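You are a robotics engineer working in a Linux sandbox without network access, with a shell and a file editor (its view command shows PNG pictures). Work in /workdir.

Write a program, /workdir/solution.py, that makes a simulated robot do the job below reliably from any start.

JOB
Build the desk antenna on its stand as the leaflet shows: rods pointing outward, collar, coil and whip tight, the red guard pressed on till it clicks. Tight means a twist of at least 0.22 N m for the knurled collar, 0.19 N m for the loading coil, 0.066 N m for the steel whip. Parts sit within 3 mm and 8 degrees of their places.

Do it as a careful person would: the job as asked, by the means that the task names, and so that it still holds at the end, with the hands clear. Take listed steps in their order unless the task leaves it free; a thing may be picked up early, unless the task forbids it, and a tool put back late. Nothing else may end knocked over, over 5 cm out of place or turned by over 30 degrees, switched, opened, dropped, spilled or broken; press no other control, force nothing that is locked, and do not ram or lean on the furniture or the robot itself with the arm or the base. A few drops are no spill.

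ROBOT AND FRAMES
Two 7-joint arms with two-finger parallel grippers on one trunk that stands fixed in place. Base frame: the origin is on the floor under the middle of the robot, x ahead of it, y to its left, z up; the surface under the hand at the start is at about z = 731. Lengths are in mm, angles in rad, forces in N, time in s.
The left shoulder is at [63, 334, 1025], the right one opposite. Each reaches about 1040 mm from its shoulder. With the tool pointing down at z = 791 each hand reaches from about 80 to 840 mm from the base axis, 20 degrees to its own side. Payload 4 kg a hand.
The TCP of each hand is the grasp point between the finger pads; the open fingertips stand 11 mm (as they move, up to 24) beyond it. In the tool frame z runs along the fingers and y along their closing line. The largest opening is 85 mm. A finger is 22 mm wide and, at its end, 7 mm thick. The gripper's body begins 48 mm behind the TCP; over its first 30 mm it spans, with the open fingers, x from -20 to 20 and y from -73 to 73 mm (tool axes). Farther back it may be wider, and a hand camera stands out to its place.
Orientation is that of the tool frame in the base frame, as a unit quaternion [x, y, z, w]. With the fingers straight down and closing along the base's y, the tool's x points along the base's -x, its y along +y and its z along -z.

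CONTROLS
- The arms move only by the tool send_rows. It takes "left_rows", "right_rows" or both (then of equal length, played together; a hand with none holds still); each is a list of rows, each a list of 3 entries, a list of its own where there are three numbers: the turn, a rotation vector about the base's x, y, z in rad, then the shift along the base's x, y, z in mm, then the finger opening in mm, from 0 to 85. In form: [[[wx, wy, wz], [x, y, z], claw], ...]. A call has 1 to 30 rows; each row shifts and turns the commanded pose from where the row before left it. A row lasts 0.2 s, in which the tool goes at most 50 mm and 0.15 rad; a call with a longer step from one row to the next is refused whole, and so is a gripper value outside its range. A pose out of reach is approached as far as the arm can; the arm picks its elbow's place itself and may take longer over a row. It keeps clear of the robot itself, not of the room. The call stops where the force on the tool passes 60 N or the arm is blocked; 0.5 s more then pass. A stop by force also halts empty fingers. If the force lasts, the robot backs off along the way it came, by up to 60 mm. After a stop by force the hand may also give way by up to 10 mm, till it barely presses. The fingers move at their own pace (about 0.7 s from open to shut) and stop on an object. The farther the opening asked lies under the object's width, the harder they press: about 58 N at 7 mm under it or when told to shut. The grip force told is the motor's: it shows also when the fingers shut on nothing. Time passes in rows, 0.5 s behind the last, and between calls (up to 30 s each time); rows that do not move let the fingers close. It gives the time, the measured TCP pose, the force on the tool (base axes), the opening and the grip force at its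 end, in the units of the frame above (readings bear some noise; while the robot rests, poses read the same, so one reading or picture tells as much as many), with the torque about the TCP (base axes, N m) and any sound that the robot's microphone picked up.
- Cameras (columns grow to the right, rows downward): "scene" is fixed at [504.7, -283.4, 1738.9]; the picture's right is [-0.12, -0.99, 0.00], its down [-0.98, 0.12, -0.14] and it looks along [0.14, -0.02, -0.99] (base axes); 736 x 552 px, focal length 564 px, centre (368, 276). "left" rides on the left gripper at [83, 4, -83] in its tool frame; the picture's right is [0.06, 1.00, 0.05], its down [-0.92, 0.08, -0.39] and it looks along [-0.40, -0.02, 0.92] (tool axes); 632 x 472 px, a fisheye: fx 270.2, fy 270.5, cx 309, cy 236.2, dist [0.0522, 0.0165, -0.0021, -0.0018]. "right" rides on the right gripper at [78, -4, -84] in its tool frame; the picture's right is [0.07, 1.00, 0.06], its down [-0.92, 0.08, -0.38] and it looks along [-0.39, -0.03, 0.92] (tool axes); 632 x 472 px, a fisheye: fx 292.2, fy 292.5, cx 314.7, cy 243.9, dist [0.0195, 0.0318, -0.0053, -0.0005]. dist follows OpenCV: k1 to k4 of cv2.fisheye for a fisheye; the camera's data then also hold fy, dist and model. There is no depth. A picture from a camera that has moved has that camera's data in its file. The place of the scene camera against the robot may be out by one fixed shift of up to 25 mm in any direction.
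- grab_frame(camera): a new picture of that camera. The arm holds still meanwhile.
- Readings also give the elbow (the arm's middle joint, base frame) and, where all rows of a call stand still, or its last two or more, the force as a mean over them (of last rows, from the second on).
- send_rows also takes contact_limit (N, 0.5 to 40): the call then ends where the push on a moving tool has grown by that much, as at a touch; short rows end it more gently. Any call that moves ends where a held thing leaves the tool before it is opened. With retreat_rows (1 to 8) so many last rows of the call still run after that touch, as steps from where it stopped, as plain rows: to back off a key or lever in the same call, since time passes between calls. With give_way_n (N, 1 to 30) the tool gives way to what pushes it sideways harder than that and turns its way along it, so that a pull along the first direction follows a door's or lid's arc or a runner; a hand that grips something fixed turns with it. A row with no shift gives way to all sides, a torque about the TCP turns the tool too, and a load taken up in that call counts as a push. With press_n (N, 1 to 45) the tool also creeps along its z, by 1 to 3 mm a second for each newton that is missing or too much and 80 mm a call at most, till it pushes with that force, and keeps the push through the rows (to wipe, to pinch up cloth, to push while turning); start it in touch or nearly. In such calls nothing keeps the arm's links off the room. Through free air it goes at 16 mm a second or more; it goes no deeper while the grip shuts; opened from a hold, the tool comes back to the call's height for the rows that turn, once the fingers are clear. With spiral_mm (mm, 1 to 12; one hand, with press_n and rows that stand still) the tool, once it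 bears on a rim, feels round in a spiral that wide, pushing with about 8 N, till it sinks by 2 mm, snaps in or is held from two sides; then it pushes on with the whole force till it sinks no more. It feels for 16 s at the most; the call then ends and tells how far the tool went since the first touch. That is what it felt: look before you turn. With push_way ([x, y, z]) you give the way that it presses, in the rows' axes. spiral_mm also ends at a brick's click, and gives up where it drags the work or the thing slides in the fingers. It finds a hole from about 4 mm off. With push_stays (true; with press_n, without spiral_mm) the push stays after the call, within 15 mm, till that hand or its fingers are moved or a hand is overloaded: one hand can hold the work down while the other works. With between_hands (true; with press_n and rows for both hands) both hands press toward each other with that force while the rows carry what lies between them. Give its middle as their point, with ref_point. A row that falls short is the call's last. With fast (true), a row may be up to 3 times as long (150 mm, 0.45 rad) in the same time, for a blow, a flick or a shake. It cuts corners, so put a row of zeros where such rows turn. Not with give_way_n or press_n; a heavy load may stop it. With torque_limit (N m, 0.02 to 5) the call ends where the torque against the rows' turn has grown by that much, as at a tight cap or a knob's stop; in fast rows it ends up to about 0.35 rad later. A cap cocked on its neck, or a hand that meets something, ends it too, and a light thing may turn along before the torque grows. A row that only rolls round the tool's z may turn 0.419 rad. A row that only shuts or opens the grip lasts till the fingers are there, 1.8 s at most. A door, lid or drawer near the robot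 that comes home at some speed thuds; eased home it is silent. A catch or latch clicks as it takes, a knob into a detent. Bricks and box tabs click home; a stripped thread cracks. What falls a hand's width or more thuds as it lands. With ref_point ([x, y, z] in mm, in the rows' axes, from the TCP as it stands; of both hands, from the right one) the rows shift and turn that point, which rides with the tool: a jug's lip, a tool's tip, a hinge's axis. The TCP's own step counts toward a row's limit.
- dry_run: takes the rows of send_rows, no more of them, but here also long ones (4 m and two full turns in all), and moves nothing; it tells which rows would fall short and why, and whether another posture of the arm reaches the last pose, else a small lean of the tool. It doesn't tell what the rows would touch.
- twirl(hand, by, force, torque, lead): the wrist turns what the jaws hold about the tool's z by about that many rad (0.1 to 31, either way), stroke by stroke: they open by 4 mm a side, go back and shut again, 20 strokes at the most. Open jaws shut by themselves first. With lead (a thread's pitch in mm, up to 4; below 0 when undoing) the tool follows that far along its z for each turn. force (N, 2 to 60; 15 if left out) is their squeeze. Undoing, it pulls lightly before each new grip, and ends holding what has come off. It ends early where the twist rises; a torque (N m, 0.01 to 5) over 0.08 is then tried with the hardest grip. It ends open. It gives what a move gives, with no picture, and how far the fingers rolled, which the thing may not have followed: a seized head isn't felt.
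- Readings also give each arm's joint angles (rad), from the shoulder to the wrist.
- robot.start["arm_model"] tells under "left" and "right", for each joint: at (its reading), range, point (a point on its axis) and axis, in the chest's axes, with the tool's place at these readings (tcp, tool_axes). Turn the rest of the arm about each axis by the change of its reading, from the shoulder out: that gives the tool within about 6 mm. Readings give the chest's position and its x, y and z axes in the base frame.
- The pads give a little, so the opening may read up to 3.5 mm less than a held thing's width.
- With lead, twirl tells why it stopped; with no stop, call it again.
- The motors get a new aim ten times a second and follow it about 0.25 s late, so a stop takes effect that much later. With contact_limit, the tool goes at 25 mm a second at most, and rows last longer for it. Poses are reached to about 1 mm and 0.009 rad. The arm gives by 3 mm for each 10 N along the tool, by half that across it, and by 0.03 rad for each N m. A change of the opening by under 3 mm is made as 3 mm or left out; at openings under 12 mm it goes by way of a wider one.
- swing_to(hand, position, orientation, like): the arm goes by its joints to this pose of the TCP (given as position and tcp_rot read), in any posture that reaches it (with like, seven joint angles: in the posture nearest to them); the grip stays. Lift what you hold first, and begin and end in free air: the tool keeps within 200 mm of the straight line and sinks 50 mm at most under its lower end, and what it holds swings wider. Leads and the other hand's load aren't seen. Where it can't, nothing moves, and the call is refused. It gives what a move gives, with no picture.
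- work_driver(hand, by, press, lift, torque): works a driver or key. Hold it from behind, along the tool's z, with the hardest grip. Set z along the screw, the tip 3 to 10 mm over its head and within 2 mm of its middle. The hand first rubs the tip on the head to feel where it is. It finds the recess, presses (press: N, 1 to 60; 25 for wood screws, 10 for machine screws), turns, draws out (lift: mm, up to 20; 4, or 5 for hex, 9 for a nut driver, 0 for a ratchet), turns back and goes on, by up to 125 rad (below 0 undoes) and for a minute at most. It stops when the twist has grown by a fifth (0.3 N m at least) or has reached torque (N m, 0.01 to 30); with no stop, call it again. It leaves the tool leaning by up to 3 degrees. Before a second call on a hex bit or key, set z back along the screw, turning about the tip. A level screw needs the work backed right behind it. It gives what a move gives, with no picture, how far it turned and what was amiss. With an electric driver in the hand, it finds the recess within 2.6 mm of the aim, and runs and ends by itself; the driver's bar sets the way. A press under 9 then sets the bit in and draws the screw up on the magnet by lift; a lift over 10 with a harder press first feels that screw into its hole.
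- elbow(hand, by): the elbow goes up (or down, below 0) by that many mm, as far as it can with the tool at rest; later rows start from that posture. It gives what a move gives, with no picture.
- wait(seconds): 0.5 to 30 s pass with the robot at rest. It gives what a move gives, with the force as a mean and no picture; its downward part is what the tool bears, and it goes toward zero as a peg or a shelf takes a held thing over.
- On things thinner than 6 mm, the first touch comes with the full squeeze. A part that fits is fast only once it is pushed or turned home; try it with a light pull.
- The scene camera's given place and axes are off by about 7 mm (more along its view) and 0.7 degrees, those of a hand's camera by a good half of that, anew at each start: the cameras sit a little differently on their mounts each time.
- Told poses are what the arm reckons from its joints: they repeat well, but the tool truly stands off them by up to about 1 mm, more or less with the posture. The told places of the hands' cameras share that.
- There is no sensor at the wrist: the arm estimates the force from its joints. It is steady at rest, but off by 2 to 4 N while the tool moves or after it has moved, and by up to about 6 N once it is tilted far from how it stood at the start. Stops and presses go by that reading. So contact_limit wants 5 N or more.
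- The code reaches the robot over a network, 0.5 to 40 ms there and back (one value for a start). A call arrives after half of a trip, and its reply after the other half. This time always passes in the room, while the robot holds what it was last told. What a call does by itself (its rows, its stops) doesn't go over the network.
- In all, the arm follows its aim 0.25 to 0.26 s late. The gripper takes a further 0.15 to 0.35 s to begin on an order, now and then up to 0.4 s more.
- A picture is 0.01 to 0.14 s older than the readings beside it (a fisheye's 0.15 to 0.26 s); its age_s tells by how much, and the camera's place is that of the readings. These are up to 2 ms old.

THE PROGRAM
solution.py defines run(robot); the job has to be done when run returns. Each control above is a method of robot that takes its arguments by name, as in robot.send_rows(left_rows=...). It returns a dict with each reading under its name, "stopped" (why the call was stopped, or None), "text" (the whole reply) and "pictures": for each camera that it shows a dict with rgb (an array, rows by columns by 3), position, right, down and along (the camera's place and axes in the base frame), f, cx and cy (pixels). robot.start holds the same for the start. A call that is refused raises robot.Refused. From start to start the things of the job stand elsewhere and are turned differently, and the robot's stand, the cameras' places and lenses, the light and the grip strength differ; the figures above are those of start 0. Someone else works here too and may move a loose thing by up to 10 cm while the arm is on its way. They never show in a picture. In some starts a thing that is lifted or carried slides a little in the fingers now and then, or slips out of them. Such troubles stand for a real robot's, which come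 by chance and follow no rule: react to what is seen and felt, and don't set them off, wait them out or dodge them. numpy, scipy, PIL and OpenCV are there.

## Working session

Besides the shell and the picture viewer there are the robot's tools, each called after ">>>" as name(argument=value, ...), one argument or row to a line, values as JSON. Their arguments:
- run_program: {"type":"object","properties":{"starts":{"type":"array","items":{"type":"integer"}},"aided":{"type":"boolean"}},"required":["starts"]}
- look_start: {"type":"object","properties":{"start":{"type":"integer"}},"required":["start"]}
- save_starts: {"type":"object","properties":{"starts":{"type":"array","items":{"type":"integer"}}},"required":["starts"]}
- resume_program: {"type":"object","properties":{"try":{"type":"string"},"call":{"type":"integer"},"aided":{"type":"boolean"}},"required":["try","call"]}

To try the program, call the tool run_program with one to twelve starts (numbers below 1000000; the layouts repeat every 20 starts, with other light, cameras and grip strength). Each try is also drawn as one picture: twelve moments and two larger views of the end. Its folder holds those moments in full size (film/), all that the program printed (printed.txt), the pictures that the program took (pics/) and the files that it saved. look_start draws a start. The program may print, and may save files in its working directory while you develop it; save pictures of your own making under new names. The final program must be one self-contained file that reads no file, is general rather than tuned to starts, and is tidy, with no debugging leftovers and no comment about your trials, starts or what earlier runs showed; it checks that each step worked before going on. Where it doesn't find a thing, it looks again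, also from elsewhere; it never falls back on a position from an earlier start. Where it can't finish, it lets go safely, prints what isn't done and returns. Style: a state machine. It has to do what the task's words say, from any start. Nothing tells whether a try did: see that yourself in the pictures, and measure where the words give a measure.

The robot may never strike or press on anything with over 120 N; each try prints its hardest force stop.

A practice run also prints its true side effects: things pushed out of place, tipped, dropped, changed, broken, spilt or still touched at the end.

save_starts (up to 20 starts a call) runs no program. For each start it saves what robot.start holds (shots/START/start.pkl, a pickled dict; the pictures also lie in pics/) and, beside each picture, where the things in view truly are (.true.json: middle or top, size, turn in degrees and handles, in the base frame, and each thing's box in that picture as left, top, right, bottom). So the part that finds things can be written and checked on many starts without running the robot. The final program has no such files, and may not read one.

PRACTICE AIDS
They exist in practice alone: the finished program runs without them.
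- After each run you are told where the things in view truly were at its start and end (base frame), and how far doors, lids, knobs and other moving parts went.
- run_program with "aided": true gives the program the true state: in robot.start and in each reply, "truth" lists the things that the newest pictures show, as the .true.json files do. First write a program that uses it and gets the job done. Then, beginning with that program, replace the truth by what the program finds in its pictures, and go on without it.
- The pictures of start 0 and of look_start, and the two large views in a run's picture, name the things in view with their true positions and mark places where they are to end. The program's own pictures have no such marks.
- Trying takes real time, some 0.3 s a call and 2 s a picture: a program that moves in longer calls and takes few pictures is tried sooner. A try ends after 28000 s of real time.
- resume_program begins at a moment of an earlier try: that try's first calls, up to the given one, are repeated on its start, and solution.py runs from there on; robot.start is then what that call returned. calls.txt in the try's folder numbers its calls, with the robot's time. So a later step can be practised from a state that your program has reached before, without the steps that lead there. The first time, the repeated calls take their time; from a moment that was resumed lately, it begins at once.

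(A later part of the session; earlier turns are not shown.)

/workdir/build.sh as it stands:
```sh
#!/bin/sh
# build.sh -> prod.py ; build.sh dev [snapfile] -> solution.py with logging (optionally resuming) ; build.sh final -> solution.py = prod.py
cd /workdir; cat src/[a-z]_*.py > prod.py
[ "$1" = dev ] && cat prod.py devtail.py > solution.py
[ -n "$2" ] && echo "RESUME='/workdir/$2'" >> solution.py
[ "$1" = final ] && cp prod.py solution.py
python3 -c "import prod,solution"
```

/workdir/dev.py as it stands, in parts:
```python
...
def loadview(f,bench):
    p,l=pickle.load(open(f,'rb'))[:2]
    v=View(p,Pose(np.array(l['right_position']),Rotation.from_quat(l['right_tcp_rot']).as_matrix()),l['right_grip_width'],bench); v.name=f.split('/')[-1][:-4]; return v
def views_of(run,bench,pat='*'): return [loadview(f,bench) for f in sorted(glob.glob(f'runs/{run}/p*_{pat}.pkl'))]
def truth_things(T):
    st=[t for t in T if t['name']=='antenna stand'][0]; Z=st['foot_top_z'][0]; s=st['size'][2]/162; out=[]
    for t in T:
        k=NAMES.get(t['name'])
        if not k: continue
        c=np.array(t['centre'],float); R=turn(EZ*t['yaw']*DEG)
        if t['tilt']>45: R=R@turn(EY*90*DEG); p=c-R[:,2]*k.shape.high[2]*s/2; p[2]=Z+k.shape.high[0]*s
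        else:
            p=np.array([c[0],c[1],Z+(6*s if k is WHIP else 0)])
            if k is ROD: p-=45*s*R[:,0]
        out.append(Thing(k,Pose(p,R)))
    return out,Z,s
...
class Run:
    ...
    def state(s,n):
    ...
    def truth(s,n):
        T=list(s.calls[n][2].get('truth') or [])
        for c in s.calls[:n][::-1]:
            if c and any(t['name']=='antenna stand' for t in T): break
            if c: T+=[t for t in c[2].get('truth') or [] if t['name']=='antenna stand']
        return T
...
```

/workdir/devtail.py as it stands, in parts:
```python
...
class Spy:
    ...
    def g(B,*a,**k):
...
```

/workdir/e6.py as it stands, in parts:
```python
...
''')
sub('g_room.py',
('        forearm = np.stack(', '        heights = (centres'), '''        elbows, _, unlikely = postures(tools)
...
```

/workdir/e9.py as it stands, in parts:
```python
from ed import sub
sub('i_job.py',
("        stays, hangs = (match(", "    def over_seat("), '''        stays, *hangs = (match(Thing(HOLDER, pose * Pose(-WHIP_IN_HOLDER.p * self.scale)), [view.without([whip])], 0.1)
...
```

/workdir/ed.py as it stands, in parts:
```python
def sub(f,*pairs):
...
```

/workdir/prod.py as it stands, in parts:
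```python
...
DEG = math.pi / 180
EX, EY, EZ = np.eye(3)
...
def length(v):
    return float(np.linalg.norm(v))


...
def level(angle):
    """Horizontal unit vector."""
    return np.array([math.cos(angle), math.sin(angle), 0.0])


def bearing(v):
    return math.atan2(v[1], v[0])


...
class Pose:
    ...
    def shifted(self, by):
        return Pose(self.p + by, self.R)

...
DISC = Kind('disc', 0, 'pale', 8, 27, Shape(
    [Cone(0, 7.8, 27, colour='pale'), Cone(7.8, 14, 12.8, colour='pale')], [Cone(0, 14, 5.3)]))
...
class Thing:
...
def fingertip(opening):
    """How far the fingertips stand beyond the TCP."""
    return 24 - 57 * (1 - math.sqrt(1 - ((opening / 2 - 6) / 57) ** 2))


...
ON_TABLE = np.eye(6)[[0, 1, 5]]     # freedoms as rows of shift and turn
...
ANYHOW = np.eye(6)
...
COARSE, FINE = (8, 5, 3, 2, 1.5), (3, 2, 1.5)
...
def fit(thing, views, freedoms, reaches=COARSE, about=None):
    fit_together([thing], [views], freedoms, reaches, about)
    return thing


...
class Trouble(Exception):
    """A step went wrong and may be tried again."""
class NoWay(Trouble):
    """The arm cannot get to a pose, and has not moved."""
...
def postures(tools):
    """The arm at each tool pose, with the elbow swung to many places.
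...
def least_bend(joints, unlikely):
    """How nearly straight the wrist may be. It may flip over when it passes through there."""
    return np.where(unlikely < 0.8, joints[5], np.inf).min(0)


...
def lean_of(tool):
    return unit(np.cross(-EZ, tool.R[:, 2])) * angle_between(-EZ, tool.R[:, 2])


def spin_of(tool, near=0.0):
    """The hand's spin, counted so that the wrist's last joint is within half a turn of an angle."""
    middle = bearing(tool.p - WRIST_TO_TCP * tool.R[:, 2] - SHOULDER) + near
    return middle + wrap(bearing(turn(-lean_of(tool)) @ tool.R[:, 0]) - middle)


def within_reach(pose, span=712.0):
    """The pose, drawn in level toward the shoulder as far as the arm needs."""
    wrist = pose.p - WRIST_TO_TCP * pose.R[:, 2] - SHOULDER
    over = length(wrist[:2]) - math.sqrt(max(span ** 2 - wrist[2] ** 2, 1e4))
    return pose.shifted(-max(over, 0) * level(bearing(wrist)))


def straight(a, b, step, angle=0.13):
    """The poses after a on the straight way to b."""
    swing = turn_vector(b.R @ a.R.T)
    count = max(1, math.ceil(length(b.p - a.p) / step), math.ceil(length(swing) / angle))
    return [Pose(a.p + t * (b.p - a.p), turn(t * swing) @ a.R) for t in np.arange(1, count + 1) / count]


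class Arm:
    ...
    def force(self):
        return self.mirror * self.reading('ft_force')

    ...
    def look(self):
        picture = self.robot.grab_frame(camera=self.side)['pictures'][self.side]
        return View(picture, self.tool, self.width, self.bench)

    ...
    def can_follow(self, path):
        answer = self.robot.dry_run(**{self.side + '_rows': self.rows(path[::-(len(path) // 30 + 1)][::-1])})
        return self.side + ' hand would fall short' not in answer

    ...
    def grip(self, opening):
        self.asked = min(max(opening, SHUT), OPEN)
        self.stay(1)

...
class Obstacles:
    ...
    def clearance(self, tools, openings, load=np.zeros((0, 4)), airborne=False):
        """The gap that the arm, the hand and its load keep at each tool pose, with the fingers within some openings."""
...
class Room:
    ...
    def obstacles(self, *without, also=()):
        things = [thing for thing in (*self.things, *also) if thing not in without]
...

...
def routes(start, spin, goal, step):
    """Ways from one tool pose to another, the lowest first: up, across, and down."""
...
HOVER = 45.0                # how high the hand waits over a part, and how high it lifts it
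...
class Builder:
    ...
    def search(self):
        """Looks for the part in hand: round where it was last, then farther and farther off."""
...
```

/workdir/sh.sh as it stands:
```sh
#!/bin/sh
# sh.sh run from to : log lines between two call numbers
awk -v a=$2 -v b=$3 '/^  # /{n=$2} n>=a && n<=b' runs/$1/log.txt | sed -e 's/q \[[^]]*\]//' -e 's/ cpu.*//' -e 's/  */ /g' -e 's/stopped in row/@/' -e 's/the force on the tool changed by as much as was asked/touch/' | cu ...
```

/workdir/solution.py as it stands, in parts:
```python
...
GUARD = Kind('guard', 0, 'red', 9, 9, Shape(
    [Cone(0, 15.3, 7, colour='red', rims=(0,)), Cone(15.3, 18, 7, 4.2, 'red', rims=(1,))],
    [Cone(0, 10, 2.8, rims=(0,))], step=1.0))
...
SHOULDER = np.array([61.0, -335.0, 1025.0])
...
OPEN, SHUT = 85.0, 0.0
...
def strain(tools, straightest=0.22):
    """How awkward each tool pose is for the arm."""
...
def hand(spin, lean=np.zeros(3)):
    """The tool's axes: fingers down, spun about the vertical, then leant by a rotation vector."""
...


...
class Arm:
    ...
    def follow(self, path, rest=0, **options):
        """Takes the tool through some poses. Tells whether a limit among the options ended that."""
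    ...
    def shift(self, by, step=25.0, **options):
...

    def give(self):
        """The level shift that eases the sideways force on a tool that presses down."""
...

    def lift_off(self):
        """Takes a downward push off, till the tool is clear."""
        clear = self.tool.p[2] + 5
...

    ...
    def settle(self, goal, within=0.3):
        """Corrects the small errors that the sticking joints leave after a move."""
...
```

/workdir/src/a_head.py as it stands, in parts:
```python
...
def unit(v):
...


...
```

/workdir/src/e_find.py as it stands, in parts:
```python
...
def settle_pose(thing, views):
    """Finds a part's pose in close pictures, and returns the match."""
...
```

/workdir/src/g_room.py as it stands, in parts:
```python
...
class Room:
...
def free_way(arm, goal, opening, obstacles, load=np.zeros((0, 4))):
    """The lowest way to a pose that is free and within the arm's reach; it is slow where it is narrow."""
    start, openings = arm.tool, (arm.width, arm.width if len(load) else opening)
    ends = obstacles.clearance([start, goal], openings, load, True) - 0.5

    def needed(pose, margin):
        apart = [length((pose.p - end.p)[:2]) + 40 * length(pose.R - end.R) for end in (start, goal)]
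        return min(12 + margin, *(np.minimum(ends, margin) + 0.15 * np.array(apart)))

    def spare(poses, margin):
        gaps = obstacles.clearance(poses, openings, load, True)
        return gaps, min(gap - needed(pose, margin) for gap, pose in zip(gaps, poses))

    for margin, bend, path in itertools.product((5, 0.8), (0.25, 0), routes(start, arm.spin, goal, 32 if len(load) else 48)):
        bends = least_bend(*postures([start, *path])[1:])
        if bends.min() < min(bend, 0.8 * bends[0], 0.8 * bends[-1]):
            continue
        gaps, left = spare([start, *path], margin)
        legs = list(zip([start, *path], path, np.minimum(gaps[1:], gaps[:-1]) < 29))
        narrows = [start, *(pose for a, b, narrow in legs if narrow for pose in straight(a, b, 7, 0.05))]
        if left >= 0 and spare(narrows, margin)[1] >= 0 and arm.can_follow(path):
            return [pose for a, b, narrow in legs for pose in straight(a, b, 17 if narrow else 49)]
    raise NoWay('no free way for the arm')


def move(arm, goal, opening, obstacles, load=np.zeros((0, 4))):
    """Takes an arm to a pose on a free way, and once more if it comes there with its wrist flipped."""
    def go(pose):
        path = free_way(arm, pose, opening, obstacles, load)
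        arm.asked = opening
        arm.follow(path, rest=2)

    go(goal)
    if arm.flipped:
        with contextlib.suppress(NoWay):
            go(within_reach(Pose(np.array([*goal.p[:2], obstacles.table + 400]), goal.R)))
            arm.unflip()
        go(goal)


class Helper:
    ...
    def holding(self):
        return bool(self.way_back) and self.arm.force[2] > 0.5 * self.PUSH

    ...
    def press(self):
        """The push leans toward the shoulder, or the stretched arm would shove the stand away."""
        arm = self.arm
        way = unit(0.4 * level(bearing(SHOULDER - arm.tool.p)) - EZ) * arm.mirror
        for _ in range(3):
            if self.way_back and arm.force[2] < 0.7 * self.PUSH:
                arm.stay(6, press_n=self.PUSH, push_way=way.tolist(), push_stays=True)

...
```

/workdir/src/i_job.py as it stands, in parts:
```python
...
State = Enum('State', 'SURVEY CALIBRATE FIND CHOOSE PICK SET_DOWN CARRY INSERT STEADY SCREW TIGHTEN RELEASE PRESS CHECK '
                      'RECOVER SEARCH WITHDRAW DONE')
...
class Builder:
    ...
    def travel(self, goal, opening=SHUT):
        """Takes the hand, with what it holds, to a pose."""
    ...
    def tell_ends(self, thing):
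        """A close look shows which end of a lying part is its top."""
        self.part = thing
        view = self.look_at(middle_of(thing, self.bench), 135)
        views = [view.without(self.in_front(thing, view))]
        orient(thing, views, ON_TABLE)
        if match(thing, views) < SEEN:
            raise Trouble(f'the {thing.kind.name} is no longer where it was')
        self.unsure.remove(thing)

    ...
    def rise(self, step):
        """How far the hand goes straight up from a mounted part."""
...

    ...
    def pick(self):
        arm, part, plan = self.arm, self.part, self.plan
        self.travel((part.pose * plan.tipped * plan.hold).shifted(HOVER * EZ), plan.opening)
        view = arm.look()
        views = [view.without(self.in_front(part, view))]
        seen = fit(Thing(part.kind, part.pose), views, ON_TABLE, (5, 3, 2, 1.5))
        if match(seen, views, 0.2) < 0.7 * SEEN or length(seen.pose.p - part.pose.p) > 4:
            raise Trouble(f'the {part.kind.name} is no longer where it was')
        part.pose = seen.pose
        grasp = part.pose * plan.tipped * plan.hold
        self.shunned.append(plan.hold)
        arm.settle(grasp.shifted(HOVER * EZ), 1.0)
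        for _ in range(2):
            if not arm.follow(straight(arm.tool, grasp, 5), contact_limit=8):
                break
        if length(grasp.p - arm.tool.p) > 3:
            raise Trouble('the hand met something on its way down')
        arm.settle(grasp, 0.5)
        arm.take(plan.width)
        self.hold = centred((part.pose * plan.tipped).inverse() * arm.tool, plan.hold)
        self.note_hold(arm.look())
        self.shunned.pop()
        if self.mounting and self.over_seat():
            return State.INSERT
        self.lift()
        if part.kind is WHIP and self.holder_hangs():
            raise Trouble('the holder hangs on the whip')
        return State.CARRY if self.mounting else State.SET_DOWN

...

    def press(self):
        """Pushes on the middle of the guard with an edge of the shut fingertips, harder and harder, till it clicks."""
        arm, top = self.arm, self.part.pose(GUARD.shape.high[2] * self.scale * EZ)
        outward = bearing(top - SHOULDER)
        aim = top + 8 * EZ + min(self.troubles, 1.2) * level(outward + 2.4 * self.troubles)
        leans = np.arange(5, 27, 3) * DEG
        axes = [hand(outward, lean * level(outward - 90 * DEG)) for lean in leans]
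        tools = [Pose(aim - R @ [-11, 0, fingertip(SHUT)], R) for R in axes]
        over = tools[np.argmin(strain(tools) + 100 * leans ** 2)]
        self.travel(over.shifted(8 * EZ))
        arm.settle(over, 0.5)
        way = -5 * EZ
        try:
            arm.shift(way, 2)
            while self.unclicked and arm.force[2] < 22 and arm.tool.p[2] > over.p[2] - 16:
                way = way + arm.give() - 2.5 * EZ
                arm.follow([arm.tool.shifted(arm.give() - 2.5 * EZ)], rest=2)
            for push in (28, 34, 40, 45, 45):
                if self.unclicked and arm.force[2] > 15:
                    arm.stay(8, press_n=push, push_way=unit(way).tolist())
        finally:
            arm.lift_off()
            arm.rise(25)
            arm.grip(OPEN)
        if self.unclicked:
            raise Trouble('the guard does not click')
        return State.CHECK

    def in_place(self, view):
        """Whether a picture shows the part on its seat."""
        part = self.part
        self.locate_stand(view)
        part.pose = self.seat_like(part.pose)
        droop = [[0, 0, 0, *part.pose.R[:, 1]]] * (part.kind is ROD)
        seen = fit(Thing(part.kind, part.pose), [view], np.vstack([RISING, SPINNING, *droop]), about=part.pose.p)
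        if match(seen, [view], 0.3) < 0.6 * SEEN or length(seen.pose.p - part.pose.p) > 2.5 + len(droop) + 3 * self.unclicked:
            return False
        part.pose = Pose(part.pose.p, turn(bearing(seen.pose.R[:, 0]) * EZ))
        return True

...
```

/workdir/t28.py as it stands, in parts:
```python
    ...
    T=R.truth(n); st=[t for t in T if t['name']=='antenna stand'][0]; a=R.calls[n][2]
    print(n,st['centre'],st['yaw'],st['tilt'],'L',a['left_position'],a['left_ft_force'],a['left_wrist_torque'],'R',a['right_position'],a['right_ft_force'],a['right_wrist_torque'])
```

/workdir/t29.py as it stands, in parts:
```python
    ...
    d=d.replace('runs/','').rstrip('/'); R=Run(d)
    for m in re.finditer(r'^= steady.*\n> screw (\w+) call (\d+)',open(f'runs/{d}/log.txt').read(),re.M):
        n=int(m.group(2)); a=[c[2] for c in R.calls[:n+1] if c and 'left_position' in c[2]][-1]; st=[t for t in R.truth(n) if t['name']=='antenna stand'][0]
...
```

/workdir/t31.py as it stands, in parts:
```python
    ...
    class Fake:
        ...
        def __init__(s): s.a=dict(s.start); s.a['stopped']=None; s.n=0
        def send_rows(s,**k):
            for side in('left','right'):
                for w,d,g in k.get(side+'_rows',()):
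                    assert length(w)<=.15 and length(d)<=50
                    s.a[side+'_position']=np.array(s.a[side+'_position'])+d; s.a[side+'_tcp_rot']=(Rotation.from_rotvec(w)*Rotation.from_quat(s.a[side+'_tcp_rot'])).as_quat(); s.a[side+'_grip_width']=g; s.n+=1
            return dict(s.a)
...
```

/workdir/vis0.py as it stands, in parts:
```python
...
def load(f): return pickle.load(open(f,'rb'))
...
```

```bash
cd /workdir && cat > t32.py <<'E'
import json,glob,numpy as np,os,sys
for s in map(int,sys.argv[1:]):
    T={}
    for f in glob.glob(f'/workdir/shots/{s}/pics/*.true.json'):
        j=json.load(open(f)); j=j if isinstance(j,list) else j.get('things',j)
        for t in j: T[t['name']]=t
    print(s,*[f"{k.split()[-1][:4]}{np.array(T[k].get('centre') or T[k].get('middle'))[:2].astype(int)}" for k in ('antenna stand','copper sleeve','cross hub','clamp disc','loading coil','steel whip','tip guard') if k in T],T['antenna stand']['size'][2])
E
python3 t32.py 8 28 48 2 22 18 38
```

```text
8 stan[ 710 -550] slee[ 662 -346] hub[ 695 -183] disc[ 495 -216] coil[ 511 -387] whip[ 689 -729] guar[ 685 -428] 149.0
28 stan[ 710 -550] slee[ 662 -346] hub[ 695 -183] disc[ 495 -216] coil[ 511 -387] whip[ 689 -729] guar[ 685 -428] 149.0
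48 stan[ 710 -550] slee[ 662 -346] hub[ 695 -183] disc[ 495 -216] coil[ 511 -387] whip[ 689 -729] guar[ 685 -427] 149.0
2 stan[ 497 -319] slee[ 466 -523] hub[ 782 -212] disc[449 -93] coil[ 483 -189] whip[ 812 -543] guar[ 698 -533] 152.0
22 stan[ 497 -319] slee[ 466 -523] hub[ 782 -212] disc[449 -93] coil[ 483 -189] whip[ 812 -543] guar[ 698 -533] 152.0
18 stan[ 733 -341] slee[ 443 -452] hub[ 455 -361] disc[ 781 -189] coil[503 -65] whip[ 728 -656] guar[ 592 -246] 167.0
38 stan[ 733 -341] slee[ 443 -452] hub[ 455 -361] disc[ 781 -189] coil[503 -65] whip[ 728 -657] guar[ 591 -247] 167.0
```

```bash
cd /workdir; grep -h '^= choose\|^> pick' runs/023_start2/log.txt | tail -26 | cut -c1-120 | head -8;  grep -h '^= choose\|^> pick\|SHORT' runs/023_start18/log.txt | tail -14 | cut -c1-200; grep -h SHORT runs/023_start2/log.txt | head -3 | cut -c1-200
```

```text
= choose collar [ 554.  -122.1  730.1] mount=True cost 0.5 lean 0>0 open+16
> pick collar call 207 cpu 47 wall 368
= choose insulator [776.  -30.3 730.1] mount=True cost 7.8 lean 30>30 open+16
> pick insulator call 432 cpu 59 wall 952
= choose coil [ 467.3 -207.3  742.2] mount=False cost 5.1 lean 40>50 open+16
> pick coil call 460 cpu 63 wall 989
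= choose coil [ 467.2 -207.4  742.2] mount=False cost 5.1 lean 40>50 open+16
> pick coil call 477 cpu 70 wall 1013
= choose rod [ 777.5 -561.   744.5] mount=False cost 0.4 lean 15>15 open+16
> pick rod call 139 cpu 45 wall 307
= choose rod [ 468.2 -317.6  744.5] mount=True cost 8.4 lean 15>15 open+16
> pick rod call 155 cpu 46 wall 326
= choose rod [ 524.9 -599.3  744.5] mount=True cost 16.6 lean 5>5 open+8
> pick rod call 183 cpu 47 wall 359
= choose disc [ 781.2 -189.2  744.5] mount=True cost 4.3 lean 20>20 open+16
> pick disc call 204 cpu 49 wall 389
= choose disc [ 780.8 -189.3  752.7] mount=False cost 27.1 lean 51>42 open+16
> pick disc call 221 cpu 67 wall 428
= choose disc [ 780.8 -189.3  752.9] mount=False cost 30.0 lean 50>40 open+8
> pick disc call 283 cpu 99 wall 531
= choose disc [ 780.7 -189.4  752.8] mount=False cost 29.8 lean 51>40 open+8
> pick disc call 315 cpu 117 wall 587
```

```bash
cd /workdir && cat > t33.py <<'E'
from dev import *
R=Run(sys.argv[1]); B=R.state(int(sys.argv[2])); part,plan=B.part,B.plan
goal=(part.pose*plan.tipped*plan.hold).shifted(HOVER*EZ); ob=B.room.obstacles(); arm=B.arm; start=arm.tool
print('start',start.p,round(arm.spin/DEG),lean_of(start)/DEG,arm.width,'goal',goal.p,round(spin_of(goal)/DEG),lean_of(goal)/DEG,plan.opening,'stand',B.stand.pose.p)
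op=(arm.width,plan.opening); print('ends',ob.clearance([start,goal],op,airborne=True),ob.clearance([goal],plan.opening,airborne=True))
print('column',ob.clearance([goal.shifted(h*EZ) for h in range(0,200,15)],op,airborne=True).round())
for path in list(routes(start,arm.spin,goal,48))[::2]:
    b=least_bend(*postures([start,*path])[1:]); g=ob.clearance([start,*path],op,airborne=True); print(len(path),'bend',b.min().round(2),'gap',g.min().round(1),g.argmin(),path[g.argmin()-1].p)
E
python3 t33.py 023_start2 460; python3 t33.py 023_start18 204; W=170 ./sh.sh 023_start18 204 222 | grep -v '^ #'
```

```text
start [ 437.4 -308.4  993. ] 60 [-17.73 -17.78   0.  ] 84.8 goal [ 493.31 -175.52  801.91] 51 [-30.93  25.36   0.  ] 40.02942870815231 stand [ 495.22 -315.74  730.05]
ends [30.   9.5] [9.5]
column [ 9.  2. -4.  1. 13. 25. 30. 30. 30. 30. 30. 30. 30. 30.]
12 bend 0.9 gap 3.4 11 [ 493.31 -175.52  849.68]
16 bend 0.9 gap -1.8 15 [ 493.31 -175.52  842.92]
18 bend 0.9 gap 1.9 17 [ 493.31 -175.52  847.78]
25 bend 0.9 gap 3.5 24 [ 493.31 -175.52  849.81]
start [ 740.8 -318.   891. ] 71 [ 4.76 -1.53  0.  ] 22.2 goal [ 781.87 -189.95  813.33] -46 [-14.31 -13.97   0.  ] 71.59891617290675 stand [ 732.89 -341.43  744.49]
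ends [9.07 6.06] [8.91]
column [ 6.  1.  3.  0.  2. 16. 30. 30. 30. 30. 30. 30. 30. 30.]
21 bend 1.11 gap 0.6 20 [ 781.87 -189.95  852.17]
24 bend 1.11 gap -0.2 23 [ 781.87 -189.95  857.56]
27 bend 1.11 gap 0.5 26 [ 781.87 -189.95  854.87]
38 bend 1.11 gap 0.5 37 [ 781.87 -189.95  858.71]
= locate_stand True [ 732.9 -341.4 744.5] stan[-0.1 -0.4 -0.4] y-115 t0 hub [ 732.9 -341.4 822.7] -19.3 hub[-0.1 -0.4 -1. ] y69 t0
 match in_place rod 0.39
rod: in place
> choose disc call 204
= choose disc [ 781.2 -189.2 744.5] mount=True cost 4.3 lean 20>20 open+16
> pick disc call 204
disc, pick: no free way for the arm
> recover disc call 204
> search disc call 206
= settle_pose disc 0.74 [ 780.8 -189.3 752.7] [ -0.1 0.1 -10. ]
= examine True
= search [ 780.8 -189.3 752.7] up [ -0.1 0.1 -10. ] disc[-0.1 -0.3 -6.5] y141 t0
> choose disc call 221
= choose disc [ 780.8 -189.3 752.7] mount=False cost 27.1 lean 51>42 open+16
> pick disc call 221
disc, pick: no free way for the arm
> recover disc call 221
```

```bash
cd /workdir && sed -n '1,15p;45,58p;96,178p' src/e_find.py; cat src/c_kit.py | sed -n 12,60p
```

```text
# ---------------------------------------------------------------- finding things

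def match(thing, views, share=0.6):
    """The pictures' mean agreement with a thing; near pictures count more."""
    scores = [(view.agreement(thing, share=share), length(view.camera.p - thing.pose.p) ** -2) for view in views]
    scores = [(score[0], weight) for score, weight in scores if score is not None]
    return sum(s * w for s, w in scores) / sum(w for _, w in scores) if scores else 0.0


def nearest_views(views, point, count):
    showing = [view for view in views if sample(view.clear, view.project(point[None]))[0]]
    return sorted(showing, key=lambda view: length(view.camera.p - point))[:count]


def resting(kind, up, yaw, bench):
    """The pose of a thing that lies at the base frame's axis with its side 'up' on top."""
    R = turn(yaw * EZ) @ (turn(math.pi * EY) if up[2] < -0.9 else turn_onto(up, EZ))
    return Pose((bench.table - bench.scale * (kind.shape.hull @ R[2]).min()) * EZ, R)


def yaws(kind, up):
    if abs(up[2]) > 0.9 and kind.folds == 0:
        return [0.0]
    reach = np.linalg.norm(np.cross(kind.shape.hull - kind.height * EZ, up), axis=1).max()
    period = 2 * math.pi / (kind.folds if abs(up[2]) > 0.9 else 1)
    return np.linspace(0, period, 2 * math.ceil(period / min(0.3, 5 / reach) / 2), endpoint=False)




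def reversed_copy(thing, bench):
    """A lying thing turned end for end about the middle of its body."""
    return Thing(thing.kind, thing.pose.turned(turn(math.pi * thing.pose.R[:, 0]), middle_of(thing, bench)))


def outline_match(thing, views):
    """How well the red in the pictures fills the outline of a convex thing."""
    scores = []
    for view in views:
        outline = view.project(thing.pose(thing.kind.shape.hull * view.bench.scale))
        corner = outline.min(0) - 5
        columns, rows = (4 * (outline.max(0) + 5 - corner)).astype(int)
        inside = cv2.fillConvexPoly(np.zeros((rows, columns), np.uint8),
                                    cv2.convexHull(np.round(4 * (outline - corner)).astype(np.int32)), 1)
        rgb = sample(view.rgb, corner + np.dstack(np.meshgrid(np.arange(columns), np.arange(rows))) / 4)
        redness = (rgb[..., 0] - rgb[..., 1]) / (rgb[..., 0] + 20)
        scores.append(np.corrcoef(inside.ravel(), redness.ravel())[0, 1])
    return float(np.mean(scores))


def stud_match(thing, views):
    """How rough the picture that sees the coil most from its side is where the stud should be."""
    view = min(views, key=lambda view: abs(unit(view.eye(thing) - 48 * EZ)[2]))
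    stud = thing.pose(COIL.shape.skin[COIL.shape.skin[:, 2] > 47] * view.bench.scale)
    return float(np.linalg.norm(sample(view.grain, view.project(stud)), axis=1).mean()) + 2 * match(thing, views)


def orient(thing, views, freedoms):
    """Fits a round part both ways round, and keeps the way that the pictures show."""
    both = [fit(one, views, freedoms) for one in (reversed_copy(thing, views[0].bench), thing)]
    judge = {GUARD: outline_match, COIL: stud_match}.get(thing.kind, match) if abs(thing.pose.R[2, 2]) < 0.7 else match
    thing.pose = max(both, key=lambda one: judge(one, views)).pose


def rests(kind):
    """The sides of a thing that may be on top."""
    if kind in (HUB, DISC, GUARD):
        return [EZ, EX, -EZ]
    return {FULL_HOLDER: [EZ], ROD: [EZ, EY, -EY, -EZ, EX]}.get(kind, [EZ, EX])


def detect_anywhere(kind, views, known):
    """Things of a kind in any pose, from blobs of the first picture that the others show too, but for known things."""
    view, bench, found = views[0], views[0].bench, []
    alike = [thing for thing in known if thing.kind.colour == kind.colour or {thing.kind, kind} < {SLEEVE, COIL, GUARD}]
    pixels = [blobs(kind, one.without(alike), lambda points: points[:, 0] > 0, 6) for one in views]
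    for pixel in pixels[0]:
        points = np.array([view.on_level(pixel, bench.table + height) for height in range(3, 220, 3)])
        misses = [np.linalg.norm(other.project(points)[:, None] - theirs, axis=2).min(1)
                  for other, theirs in zip(views[1:], pixels[1:]) if len(theirs)]
        support = sum(np.exp(-(miss / (3 + 0.3 * kind.size)) ** 2) for miss in misses) - (points[:, 2] - bench.table) / 700
        if support.max() < 0.3:
            continue
        point = points[support.argmax()]
        for score, thing in guesses(kind, view, pixel, rests(kind), point[2], 3):
            if score > 0.12:
                found.append((match(fit(thing, views, ANYHOW, (5, 3, 2)), views), thing))
    return [pair for pair in distinct(found + [(1.0, thing) for thing in alike], bench) if pair[1] not in alike]


def settle_pose(thing, views):
    """Finds a part's pose in close pictures, and returns the match."""
    bench, kind = views[0].bench, thing.kind
    middle = middle_of(thing, bench)
    options = [Thing(kind, thing.pose)]
    options += [one for view in views for _, one in guesses(kind, view, view.project(middle), rests(kind), middle[2])]
    best = max((fit(one, views, ANYHOW, (10, 7, *COARSE[1:])) for one in options), key=lambda one: match(one, views))
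    if kind not in (ROD, WHIP) and (len(rests(kind)) > 2 or best.pose.R[2, 2] < 0.7):
        orient(best, views, ANYHOW)
    if kind.folds == 0 and abs(best.pose.R[2, 2]) < 0.99:
        best.pose = best.pose * Pose(np.zeros(3), turn(bearing(best.pose.R[2]) * EZ))
    up = max([EX, EY, EZ, -EX, -EY, -EZ], key=lambda side: side @ best.pose.R[2])
    if angle_between(up, best.pose.R[2]) < 8 * DEG:
        flat = Thing(kind, best.pose.turned(turn_onto(best.pose.R @ up, EZ), middle_of(best, bench)))
        above = flat.pose(kind.shape.hull * bench.scale)[:, 2].min() - bench.table
        flat.pose = flat.pose.shifted(-above * (above < 3) * EZ)
        fit(flat, views, ON_TABLE if above < 3 else UPRIGHT, FINE)
        best = flat if match(flat, views) > 0.88 * match(best, views) else best
    thing.pose = best.pose
    return match(thing, views)

@dataclass(frozen=True, eq=False)
class Kind:
    name: str
    folds: int              # how many turns about its axis look the same; 0 for a round thing
    colour: str             # the blob that it makes in a picture: its colour,
    height: float           # the height of its middle
    size: float             # and its radius
    shape: Shape


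STAND = Kind('stand', 4, 'black', 20, 60, Shape(
    [Cone(0, 19, 60, colour='black'), Cone(19, 22, 60, 57, 'black', rims=(1,)), Cone(22, 76, 11, rims=(1,)),
     centred_box(14.5, 14.5, 76, 92), Cone(92, 131, 4.8, rims=()), Cone(131, 161.5, 2.8, rims=(1,))], step=3.0))
SLEEVE = Kind('sleeve', 0, 'copper', 28, 20, Shape(
    [Cone(0, 52, 15.5, colour='copper')], [Cone(0, 50.5, 11.7), Cone(50.5, 52, 11.7, 13.4, rims=(1,))]))
HUB = Kind('hub', 4, 'blue', 11, 27, Shape(
    [centred_box(64, 20.8, 0, 18, 'blue'), centred_box(20.8, 64, 0, 18, 'blue'),
     centred_box(28, 28, 0, 18, 'blue', sharp=False)],
    [centred_box(15.2, 15.2, 0, 18), *(centred_box(15, 15, 4, 17.2, at=at) for at in SOCKETS),
     *(centred_box(18, 18, 17.2, 18, at=at, sharp=False) for at in SOCKETS)]))
ROD = Kind('rod', 1, 'yellow', 15, 11, Shape(
    [centred_box(14, 14, 0, 26, 'yellow'), Cone(7, 16, 3.3, colour='yellow', rims=(1,), frame=ALONG_ROD),
     Cone(16, 88.5, 1.6, rims=(), frame=ALONG_ROD), Cone(88.5, 98.3, 2.5, colour='black', frame=ALONG_ROD)]))
DISC = Kind('disc', 0, 'pale', 8, 27, Shape(
    [Cone(0, 7.8, 27, colour='pale'), Cone(7.8, 14, 12.8, colour='pale')], [Cone(0, 14, 5.3)]))
COLLAR = Kind('collar', 0, 'yellow', 9, 15, Shape([Cone(0, 14, 14.7, colour='yellow')], [Cone(0, 14, 5.3)]))
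INSULATOR = Kind('insulator', 0, 'pale', 15, 12, Shape(
    [Cone(0, 18, 12, colour='pale')], [Cone(0, 16.7, 3.5), Cone(16.7, 18, 3.5, 5, rims=())]))
COIL = Kind('coil', 0, 'wound', 22, 15, Shape(
    [Cone(0, 8, 13, colour='black', rims=(0,)), Cone(8, 36, 13, colour='wound', rims=()),
     Cone(36, 41, 13, colour='black', rims=(1,)), Cone(41, 44, 13, 8.5, 'black', rims=(1,)),
     Cone(44, 51, 2.5, rims=(1,))], [Cone(0, 10, 3.5, rims=(0,))], step=1.4))
WHIP = Kind('whip', 0, 'steel', 17, 11, Shape(
    [Cone(0, 30, 8), Cone(30, 36, 8, 2.3, rims=()), Cone(36, 92, 2.3, rims=(1,))]))
HOLDER = Kind('whip holder', 0, 'grey', 6, 24, Shape(
    [Cone(0, 6, 24, colour='grey'), Cone(6, 19, 11, colour='grey')]))
WHIP_IN_HOLDER = Pose(6.0 * EZ)
FULL_HOLDER = Kind('whip in its holder', 0, 'grey', 6, 24, Shape(
    [*HOLDER.shape.solids, *(Cone(*s.z, *s.r, rims=s.rims, frame=WHIP_IN_HOLDER) for s in WHIP.shape.solids)]))
GUARD = Kind('guard', 0, 'red', 9, 9, Shape(
    [Cone(0, 15.3, 7, colour='red', rims=(0,)), Cone(15.3, 18, 7, 4.2, 'red', rims=(1,))],
    [Cone(0, 10, 2.8, rims=(0,))], step=1.0))


@dataclass(eq=False)
class Thing:
    kind: Kind
    pose: Pose
```

```bash
cd /workdir && cat > e10.py <<'E'
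from ed import sub
sub('g_room.py',
("    for margin, bend, path in itertools.product((5, 0.8)","def move(arm"),
'''    def beside(end, margin):
        """The nearest pose by an end of the way from which the hand can go straight up."""
        for far, way in [(0, 0), *itertools.product((15, 30, 50, 80), range(0, 360, 30))]:
            via = end.shifted(far * level(way * DEG))
            poses = [*straight(end, via, 7), *straight(via, via.shifted(200 * EZ), 7)]
            if spare([within_reach(pose, 730) for pose in poses], margin)[1] >= 0:
                return within_reach(via, 730)
        return end

    def ways(margin):
        step = 32 if len(load) else 48
        yield from routes(start, arm.spin, goal, step)
        first, last = beside(start, margin), beside(goal, margin)
        for route in routes(first, arm.spin, last, step):
            yield [*straight(start, first, step), *route, *straight(last, goal, step)]

    for margin, bend in itertools.product((5, 0.8), (0.25, 0)):
        for path in ways(margin):
            bends = least_bend(*postures([start, *path])[1:])
            if bends.min() < min(bend, 0.8 * bends[0], 0.8 * bends[-1]):
                continue
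            gaps, left = spare([start, *path], margin)
            legs = list(zip([start, *path], path, np.minimum(gaps[1:], gaps[:-1]) < 29))
            narrows = [start, *(pose for a, b, narrow in legs if narrow for pose in straight(a, b, 7, 0.05))]
            if left >= 0 and spare(narrows, margin)[1] >= 0 and arm.can_follow(path):
                return [pose for a, b, narrow in legs for pose in straight(a, b, 17 if narrow else 49)]
    raise NoWay('no free way for the arm')


''',
'''    go(goal)
    if arm.flipped:''','''    if not len(load) and arm.asked != opening and obstacles.clearance([arm.tool], (arm.width, opening), airborne=True) > 3:
        arm.grip(opening)
    go(goal)
    if arm.flipped:''')
sub('i_job.py','''        self.travel((part.pose * plan.tipped * plan.hold).shifted(HOVER * EZ), plan.opening)
        view = arm.look()''','''        self.shunned.append(plan.hold)
        self.travel((part.pose * plan.tipped * plan.hold).shifted(HOVER * EZ), plan.opening)
        view = arm.look()''',
'''            raise Trouble(f'the {part.kind.name} is no longer where it was')
        part.pose = seen.pose
        grasp = part.pose * plan.tipped * plan.hold
        self.shunned.append(plan.hold)
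''','''            self.shunned.pop()
            raise Trouble(f'the {part.kind.name} is no longer where it was')
        part.pose = seen.pose
        grasp = part.pose * plan.tipped * plan.hold
''',
"orient(thing, views, ON_TABLE)","orient(thing, views, ON_TABLE)")
sub('e_find.py','''def orient(thing, views, freedoms):''','''def fit_over_table(thing, views, freedoms, reaches=COARSE):
    """A fit that does not leave the thing sunk in the table."""
    bench = views[0].bench
    sunk = bench.table - fit(thing, views, freedoms, reaches).pose(thing.kind.shape.hull * bench.scale)[:, 2].min()
    return fit(Thing(thing.kind, thing.pose.shifted(sunk * EZ)), views, ON_TABLE, FINE) if sunk > 2.5 else thing


def orient(thing, views, freedoms):''',
"both = [fit(one, views, freedoms) for","both = [fit_over_table(one, views, freedoms) for",
"best = max((fit(one, views, ANYHOW, (10, 7,","best = max((fit_over_table(one, views, ANYHOW, (10, 7,")
sub('g_room.py',"self.arm.force[2] > 0.5 * self.PUSH","self.arm.force[2] > self.PUSH / 3",
"if self.way_back and arm.force[2] < 0.7 * self.PUSH:","if self.way_back and not self.holding:")
E
cat ed.py; python3 e10.py && ./build.sh && grep -n -A3 "^def move" src/g_room.py; cat > t34.py <<'E'
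from dev import *
for run,n in (('023_start2',460),('023_start18',204)):
    R=Run(run); B=R.state(n); part,plan=B.part,B.plan
    goal=(part.pose*plan.tipped*plan.hold).shifted(HOVER*EZ); B.arm.reply=dict(B.arm.reply,right_grip_width=plan.opening); t=time.time()
    p=free_way(B.arm,goal,plan.opening,B.room.obstacles()); print(len(p),B.room.obstacles().clearance(p,plan.opening).round(),time.time()-t)
B=R.state(206); g=[i for i in R.pics if 206<i<=221][-3:]; t=Thing(DISC,B.part.pose); print(settle_pose(t,[R.view(i,B.bench) for i in g]),t.pose.p,t.pose.R[2])
E
python3 t34.py
```

```text
def sub(f,*pairs):
    f='/workdir/src/'+f if '/' not in f else f; s=open(f).read()
    for a,b in zip(pairs[::2],pairs[1::2]):
        if isinstance(a,tuple):
            assert s.count(a[0])==1,(s.count(a[0]),a[0]); i=s.index(a[0]); j=s.index(a[1],i+1) if a[1] else len(s); s=s[:i]+b+s[j:]
        else:
            assert s.count(a)==1,(s.count(a),a); s=s.replace(a,b)
    open(f,'w').write(s)
202:def move(arm, goal, opening, obstacles, load=np.zeros((0, 4))):
203-    """Takes an arm to a pose on a free way, and once more if it comes there with its wrist flipped."""
204-    def go(pose):
205-        path = free_way(arm, pose, opening, obstacles, load)
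19 [30. 30. 30. 30. 30. 30. 30. 30. 30. 30. 30. 30. 30. 23. 17. 23. 28. 16.  9.] 0.42966485023498535
27 [23. 25. 27. 28. 28. 29. 30. 26. 24. 23. 25. 25. 25. 25. 25. 26. 25. 25. 26. 28. 18. 10. 10. 15. 15. 16.  9.] 0.7612063884735107
0.5931614061015464 [ 780.82 -189.26  744.49] [0. 0. 1.]
```

```bash
cd /workdir && cat > t35.py <<'E'
from dev import *
import re
for d in sys.argv[1:]:
    d=d.replace('runs/','').rstrip('/'); R=Run(d); L=open(f'runs/{d}/log.txt').read()
    for m in re.finditer(r'^> press guard call (\d+)',L,re.M):
        n=int(m.group(1)); e=int(re.search(r'^> \w+ \w+ call (\d+)',L[m.end():],re.M).group(1)); out=[]; first=True
        for i in range(n+1,e):
            name,k,a=R.calls[i]
            if name=='send_rows' and a['right_ft_force'][2]>5 and not 'contact_limit' in k:
                tool=Pose(np.array(a['right_position']),Rotation.from_quat(a['right_tcp_rot']).as_matrix()); T={t['name']:t for t in R.truth(i)}; g=T.get('tip guard')
                edge=tool([-11,0,fingertip(0)]); o=(edge-[*g['centre'][:2],g['foot_top_z'][1]]) if g else np.zeros(3); ax=level(bearing(tool.R[:,0]))
                if first: out.append(f'lean {length(lean_of(tool))/DEG:.0f}'); first=False
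                F=np.array(a['right_ft_force'])
                out.append(f"{'p' if 'press_n' in k else ''}({o@ax:.1f},{o@np.cross(EZ,ax):.1f})F{F@ax:.0f},{F@np.cross(EZ,ax):.0f},{F[2]:.0f}{'B' if a['stopped'] else ''}{'!' if a.get('heard') else ''}")
        print(d[4:],n,*(out[:2]+out[2:][-5:]))
E
python3 t35.py runs/023*
```

```text
start1 906 lean 11 (0.4,-1.1)F-1,0,6 (-0.3,-1.1)F-1,-1,13 (-0.2,-1.1)F-1,-1,16 (-0.3,-1.1)F-0,-0,19 (-0.3,-1.6)F-0,-1,21 (0.0,0.0)F1,-0,24!
start10 753 lean 5 (0.2,-0.4)F-0,1,6 p(1.5,-0.4)F0,1,27 p(1.6,-0.5)F-1,0,34 p(1.6,-0.5)F-2,0,39 p(1.7,-0.4)F-4,0,46 p(1.7,-0.4)F-3,0,44
start10 778 lean 5 (-1.6,0.3)F1,0,6 p(-0.7,-0.0)F-2,-1,28 p(0.3,0.1)F-1,0,33 p(0.3,0.2)F-2,-1,39 p(0.4,0.3)F-3,-1,44 p(0.4,0.3)F-3,-1,44
start10 804 lean 5 (-0.3,-2.1)F-0,-0,6 p(1.5,-2.2)F-1,-1,28 p(1.6,-2.0)F-1,-1,33 p(1.6,-2.0)F-2,-2,39 p(0.8,-2.0)F-4,-2,46 p(0.7,-2.0)F-4,-2,46
start10 828 lean 6 (0.0,0.5)F1,0,7 p(1.7,0.8)F-1,0,28 p(0.8,0.7)F-2,1,34 p(0.9,0.7)F-3,1,39 p(0.9,0.7)F-4,1,44 p(0.9,0.8)F-3,0,44
start10 852 lean 5 (-1.7,-0.6)F0,0,6 (-1.5,-0.3)F-0,-0,19 (-1.5,-0.5)F-0,1,24 p(-1.8,-0.5)F-2,-0,29 p(-1.7,-0.6)F-2,0,34 p(-1.9,-0.4)F-5,-1,41!
start11 862 lean 8 (-0.0,1.3)F0,-0,7 (0.1,1.2)F0,-1,10!
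start5 726 lean 5 (1.8,0.4)F1,-0,5 p(2.9,0.9)F1,-1,29 p(3.1,0.7)F-1,-0,34 p(3.1,0.7)F-2,-0,39 p(3.3,0.7)F-3,-1,45 p(3.3,0.7)F-3,-0,45
start5 754 lean 5 (1.0,1.4)F1,-1,6 p(1.3,1.4)F1,0,28 p(1.5,1.5)F-1,0,34 p(1.6,1.4)F-2,-0,40 p(1.7,1.4)F-3,-0,45 p(1.7,1.4)F-3,1,44
start5 783 lean 5 (1.3,-0.6)F1,-4,6 (1.7,-0.8)F-1,-2,17 (1.8,-1.0)F-0,-2,21 (1.8,-1.0)F-1,-1,23 p(1.9,-1.0)F-1,-2,28 p(2.3,-1.4)F-2,-2,34!
```

```bash
cd /workdir && cat > t35.py <<'E'
from dev import *
import re
for d in sys.argv[1:]:
    d=d.replace('runs/','').rstrip('/'); R=Run(d); L=open(f'runs/{d}/log.txt').read()
    for m in re.finditer(r'^> press guard call (\d+)',L,re.M):
        n=int(m.group(1)); e=re.search(r'^> \w+ \w+ call (\d+)',L[m.end():],re.M); e=int(e.group(1)) if e else len(R.calls); out=[]; first=True
        for i in range(n+1,e):
            name,k,a=R.calls[i]
            if name=='send_rows' and a['right_ft_force'][2]>4 and not 'contact_limit' in k:
                tool=Pose(np.array(a['right_position']),Rotation.from_quat(a['right_tcp_rot']).as_matrix()); T={t['name']:t for t in R.truth(i)}; g=T.get('tip guard')
                if not g: continue
                edge=tool([-11,0,fingertip(0)]); o=(edge-[*g['centre'][:2],g['foot_top_z'][1]]); ax=level(bearing(tool.R[:,0]))
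                if first: out.append(f'L{length(lean_of(tool))/DEG:.0f} ({o@ax:.1f},{o@np.cross(EZ,ax):.1f}) z{g["foot_top_z"][1]:.0f}'); first=False; z0=edge[2]
                F=np.array(a['right_ft_force'])
                out.append(f"{F[2]:.0f}/t{g['tilt']}/{z0-edge[2]:.1f}{'B' if a['stopped'] else ''}{'!' if a.get('heard') else ''}")
                if a.get('heard'): break
        print(d[:3],d[9:],*(out[:1]+out[1:-1:2]+out[-1:]))
E
python3 t35.py runs/016* runs/019* runs/020* runs/022* runs/023* | cut -c1-150
```

```text
016 7 L13 (-11.9,-1.2) z1024 5/t1/0.0 9/t1/0.3 13/t1/0.4 18/t1/0.6 22/t1/0.7 26/t1/0.9 29/t0/1.7!
019 9 L0 (-10.7,-0.5) z1021 7/t0/0.0 16/t0/0.3 22/t0/0.5 28/t0/1.6!
020 4 L12 (-10.6,-0.8) z1031 4/t1/0.0 10/t1/0.2 14/t3/0.9 19/t7/1.6 24/t8/1.8 28/t8/2.0 30/t8/1.9 33/t8/2.0 34/t6/3.3 36/t6/3.4 39/t6/3.4 41/t7/3.6
020 4 L12 (-12.1,-0.9) z1029 6/t1/0.0 11/t1/0.1 16/t1/0.3 21/t1/0.3 24/t1/0.4!
020 7 L12 (-11.3,-0.6) z1023 5/t1/0.0 9/t2/0.3 15/t2/0.6 20/t7/1.4 24/t7/1.5 28/t8/1.6 30/t8/1.7 31/t8/1.7 35/t8/1.8 36/t8/1.8 40/t7/1.9
020 7 L12 (-11.1,-0.1) z1023 5/t0/0.0 9/t1/0.2 14/t1/0.5 18/t4/1.0 23/t7/1.6 27/t7/1.9 29/t8/1.9 31/t7/2.0 34/t8/2.1 37/t8/2.1 38/t8/2.2
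020 7 L12 (-11.8,0.2) z1023 5/t1/0.0 9/t1/0.2 14/t1/0.4 18/t7/1.3 22/t7/1.4 27/t7/1.8 29/t7/1.8 33/t8/1.9 34/t8/2.0 37/t8/2.1
020 7 L12 (-11.3,-0.5) z1023 5/t1/0.0 8/t1/0.2 14/t2/0.5 19/t3/0.8 24/t7/1.4 28/t7/1.6 29/t7/1.6 31/t7/1.7 34/t7/1.8 36/t7/1.9 39/t7/2.0
020 7 L12 (-11.6,-1.0) z1022 6/t0/0.0 12/t0/0.2 17/t0/0.4 21/t1/0.5 26/t1/0.4 28/t1/0.5 30/t1/0.6 34/t1/0.7 36/t1/0.7 39/t1/0.7 41/t1/0.8
020 7 L12 (-11.5,-0.2) z1022 5/t0/0.0 9/t0/0.1 14/t0/0.3 20/t1/0.4 25/t1/0.4 28/t1/0.6 30/t1/0.6 31/t1/0.7 34/t1/0.7 35/t1/0.8 38/t1/0.8 40/t1/0.9
020 7 L13 (-11.5,-0.5) z1022 6/t0/0.0 11/t0/0.1 17/t0/0.3 22/t0/0.4 27/t1/0.5 29/t1/0.6 31/t1/0.7 34/t1/0.7 36/t1/0.8 39/t1/0.8 41/t1/0.9
020 7 L12 (-11.2,-1.5) z1022 4/t0/0.0 11/t0/0.3 15/t1/0.5 21/t0/0.6 26/t1/0.8 29/t1/1.1 30/t1/1.1 33/t1/1.2 36/t1/1.2 38/t1/1.4 39/t1/1.4
020 7 L12 (-11.6,-0.8) z1022 6/t0/0.0 11/t0/0.2 16/t1/0.4 20/t1/0.5 26/t1/0.5 27/t1/0.6 30/t1/0.7 33/t1/0.8 35/t1/0.8 37/t1/0.9
020 7 L12 (-11.7,-0.9) z1022 5/t0/0.0 10/t0/0.2 15/t0/0.4 21/t0/0.8 26/t1/0.9 29/t1/1.0 31/t1/1.0 33/t1/1.0 36/t1/1.1 38/t1/1.1 40/t1/1.1
022 3 L5 (-0.5,0.4) z1026 5/t0/0.0 12/t0/0.2 17/t1/0.4 21/t0/1.8!
023 1 L11 (0.4,-1.1) z1060 6/t0/0.0 11/t0/0.2 16/t0/0.5 21/t2/0.7
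023 10 L5 (0.2,-0.4) z1031 6/t0/0.0 15/t1/0.2 24/t2/0.6 34/t8/1.3 46/t8/1.5 44/t8/1.5
023 10 L5 (-1.6,0.3) z1031 6/t0/0.0 15/t0/0.4 24/t1/0.6 33/t8/1.4 44/t8/1.7 44/t8/1.7
023 10 L5 (-0.3,-2.1) z1031 6/t0/0.0 15/t0/0.3 24/t2/0.7 33/t8/1.4 46/t7/1.6 46/t7/1.6
023 10 L6 (0.0,0.5) z1031 7/t0/0.0 16/t1/0.1 24/t2/0.4 34/t8/1.4 44/t8/1.5 44/t8/1.5
023 10 L5 (-1.7,-0.6) z1031 6/t0/0.0 15/t0/0.2 24/t0/0.5 34/t0/0.5 41/t0/1.8!
023 11 L8 (0.0,1.3) z1058 5/t1/0.0 10/t0/1.2!
023 5 L5 (1.8,0.4) z1019 5/t0/0.0 11/t1/0.2 18/t2/0.5 22/t7/1.2 34/t8/1.4 45/t8/1.5 45/t8/1.6
023 5 L5 (1.0,1.4) z1019 6/t0/0.0 11/t0/0.1 16/t1/0.3 22/t1/0.4 34/t7/1.2 45/t7/1.3 44/t6/2.5
023 5 L5 (1.3,-0.6) z1017 6/t1/0.0 12/t3/0.2 17/t3/0.3 23/t4/0.4 34/t5/0.7!
```

```bash
cd /workdir; cat > e11.py <<'E'
from ed import sub
sub('i_job.py',("    def press(self):","    def in_place(self"),'''    def press(self):
        """Pushes on the guard with the shut fingertips, harder and harder, till it clicks.

        They bear flat on it, or with their low edge on its middle where the hand has to lean.
        The guard jams if it tilts, so they are kept from drifting aside.
        """
        arm, top = self.arm, self.part.pose(GUARD.shape.high[2] * self.scale * EZ)
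        outward = bearing(top - SHOULDER)
        aim = top + 8 * EZ + min(self.troubles, 1.2) * level(outward + 2.4 * self.troubles)
        leans = np.array([0, 2, *range(5, 27, 3)]) * DEG
        axes = [hand(outward, lean * level(outward - 90 * DEG)) for lean in leans]
        tools = [Pose(aim - R @ [-10.5 * (lean > 3 * DEG), 0, fingertip(SHUT)], R) for R, lean in zip(axes, leans)]
        over = tools[np.argmin(strain(tools) + 100 * leans ** 2 + 5 * (leans > 3 * DEG))]
        self.travel(over.shifted(8 * EZ))
        arm.settle(over, 0.5)
        way, touch = -5 * EZ, over.p

        def aside():
            drift = (arm.tool.p - touch) * [1, 1, 0]
            return arm.give() - unit(drift) * min(2.5 * length(drift), 3)

        try:
            arm.shift(way, 2)
            while self.unclicked and arm.force[2] < 22 and arm.tool.p[2] > over.p[2] - 16:
                touch = arm.tool.p if arm.force[2] < 7 else touch
                way = way + aside() - 2.5 * EZ
                arm.follow([arm.tool.shifted(aside() - 2.5 * EZ)], rest=2)
            for push in (26, 30, 34, 38, 42, *[45] * 6):
                if self.unclicked and arm.force[2] > 15:
                    arm.follow([arm.tool.shifted(aside())], rest=5, press_n=push, push_way=unit(way).tolist())
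        finally:
            arm.lift_off()
            arm.rise(25)
            arm.grip(OPEN)
        if self.unclicked:
            raise Trouble('the guard does not click')
        return State.CHECK

''')
E
python3 e11.py; grep -n -A2 "^def unit" src/a_head.py; ./build.sh dev runs/023_start10/snap/753_press.pkl; sed -i 's/leans = np.array(\[0, 2, \*range(5, 27, 3)\])/leans = np.array([*range(8, 27, 3)])/' solution.py; grep -c 'range(8, 27' solution.py
```

```text
35:def unit(v):
36-    return v / (np.linalg.norm(v, axis=-1, keepdims=True) + 1e-12)
37-
1
```

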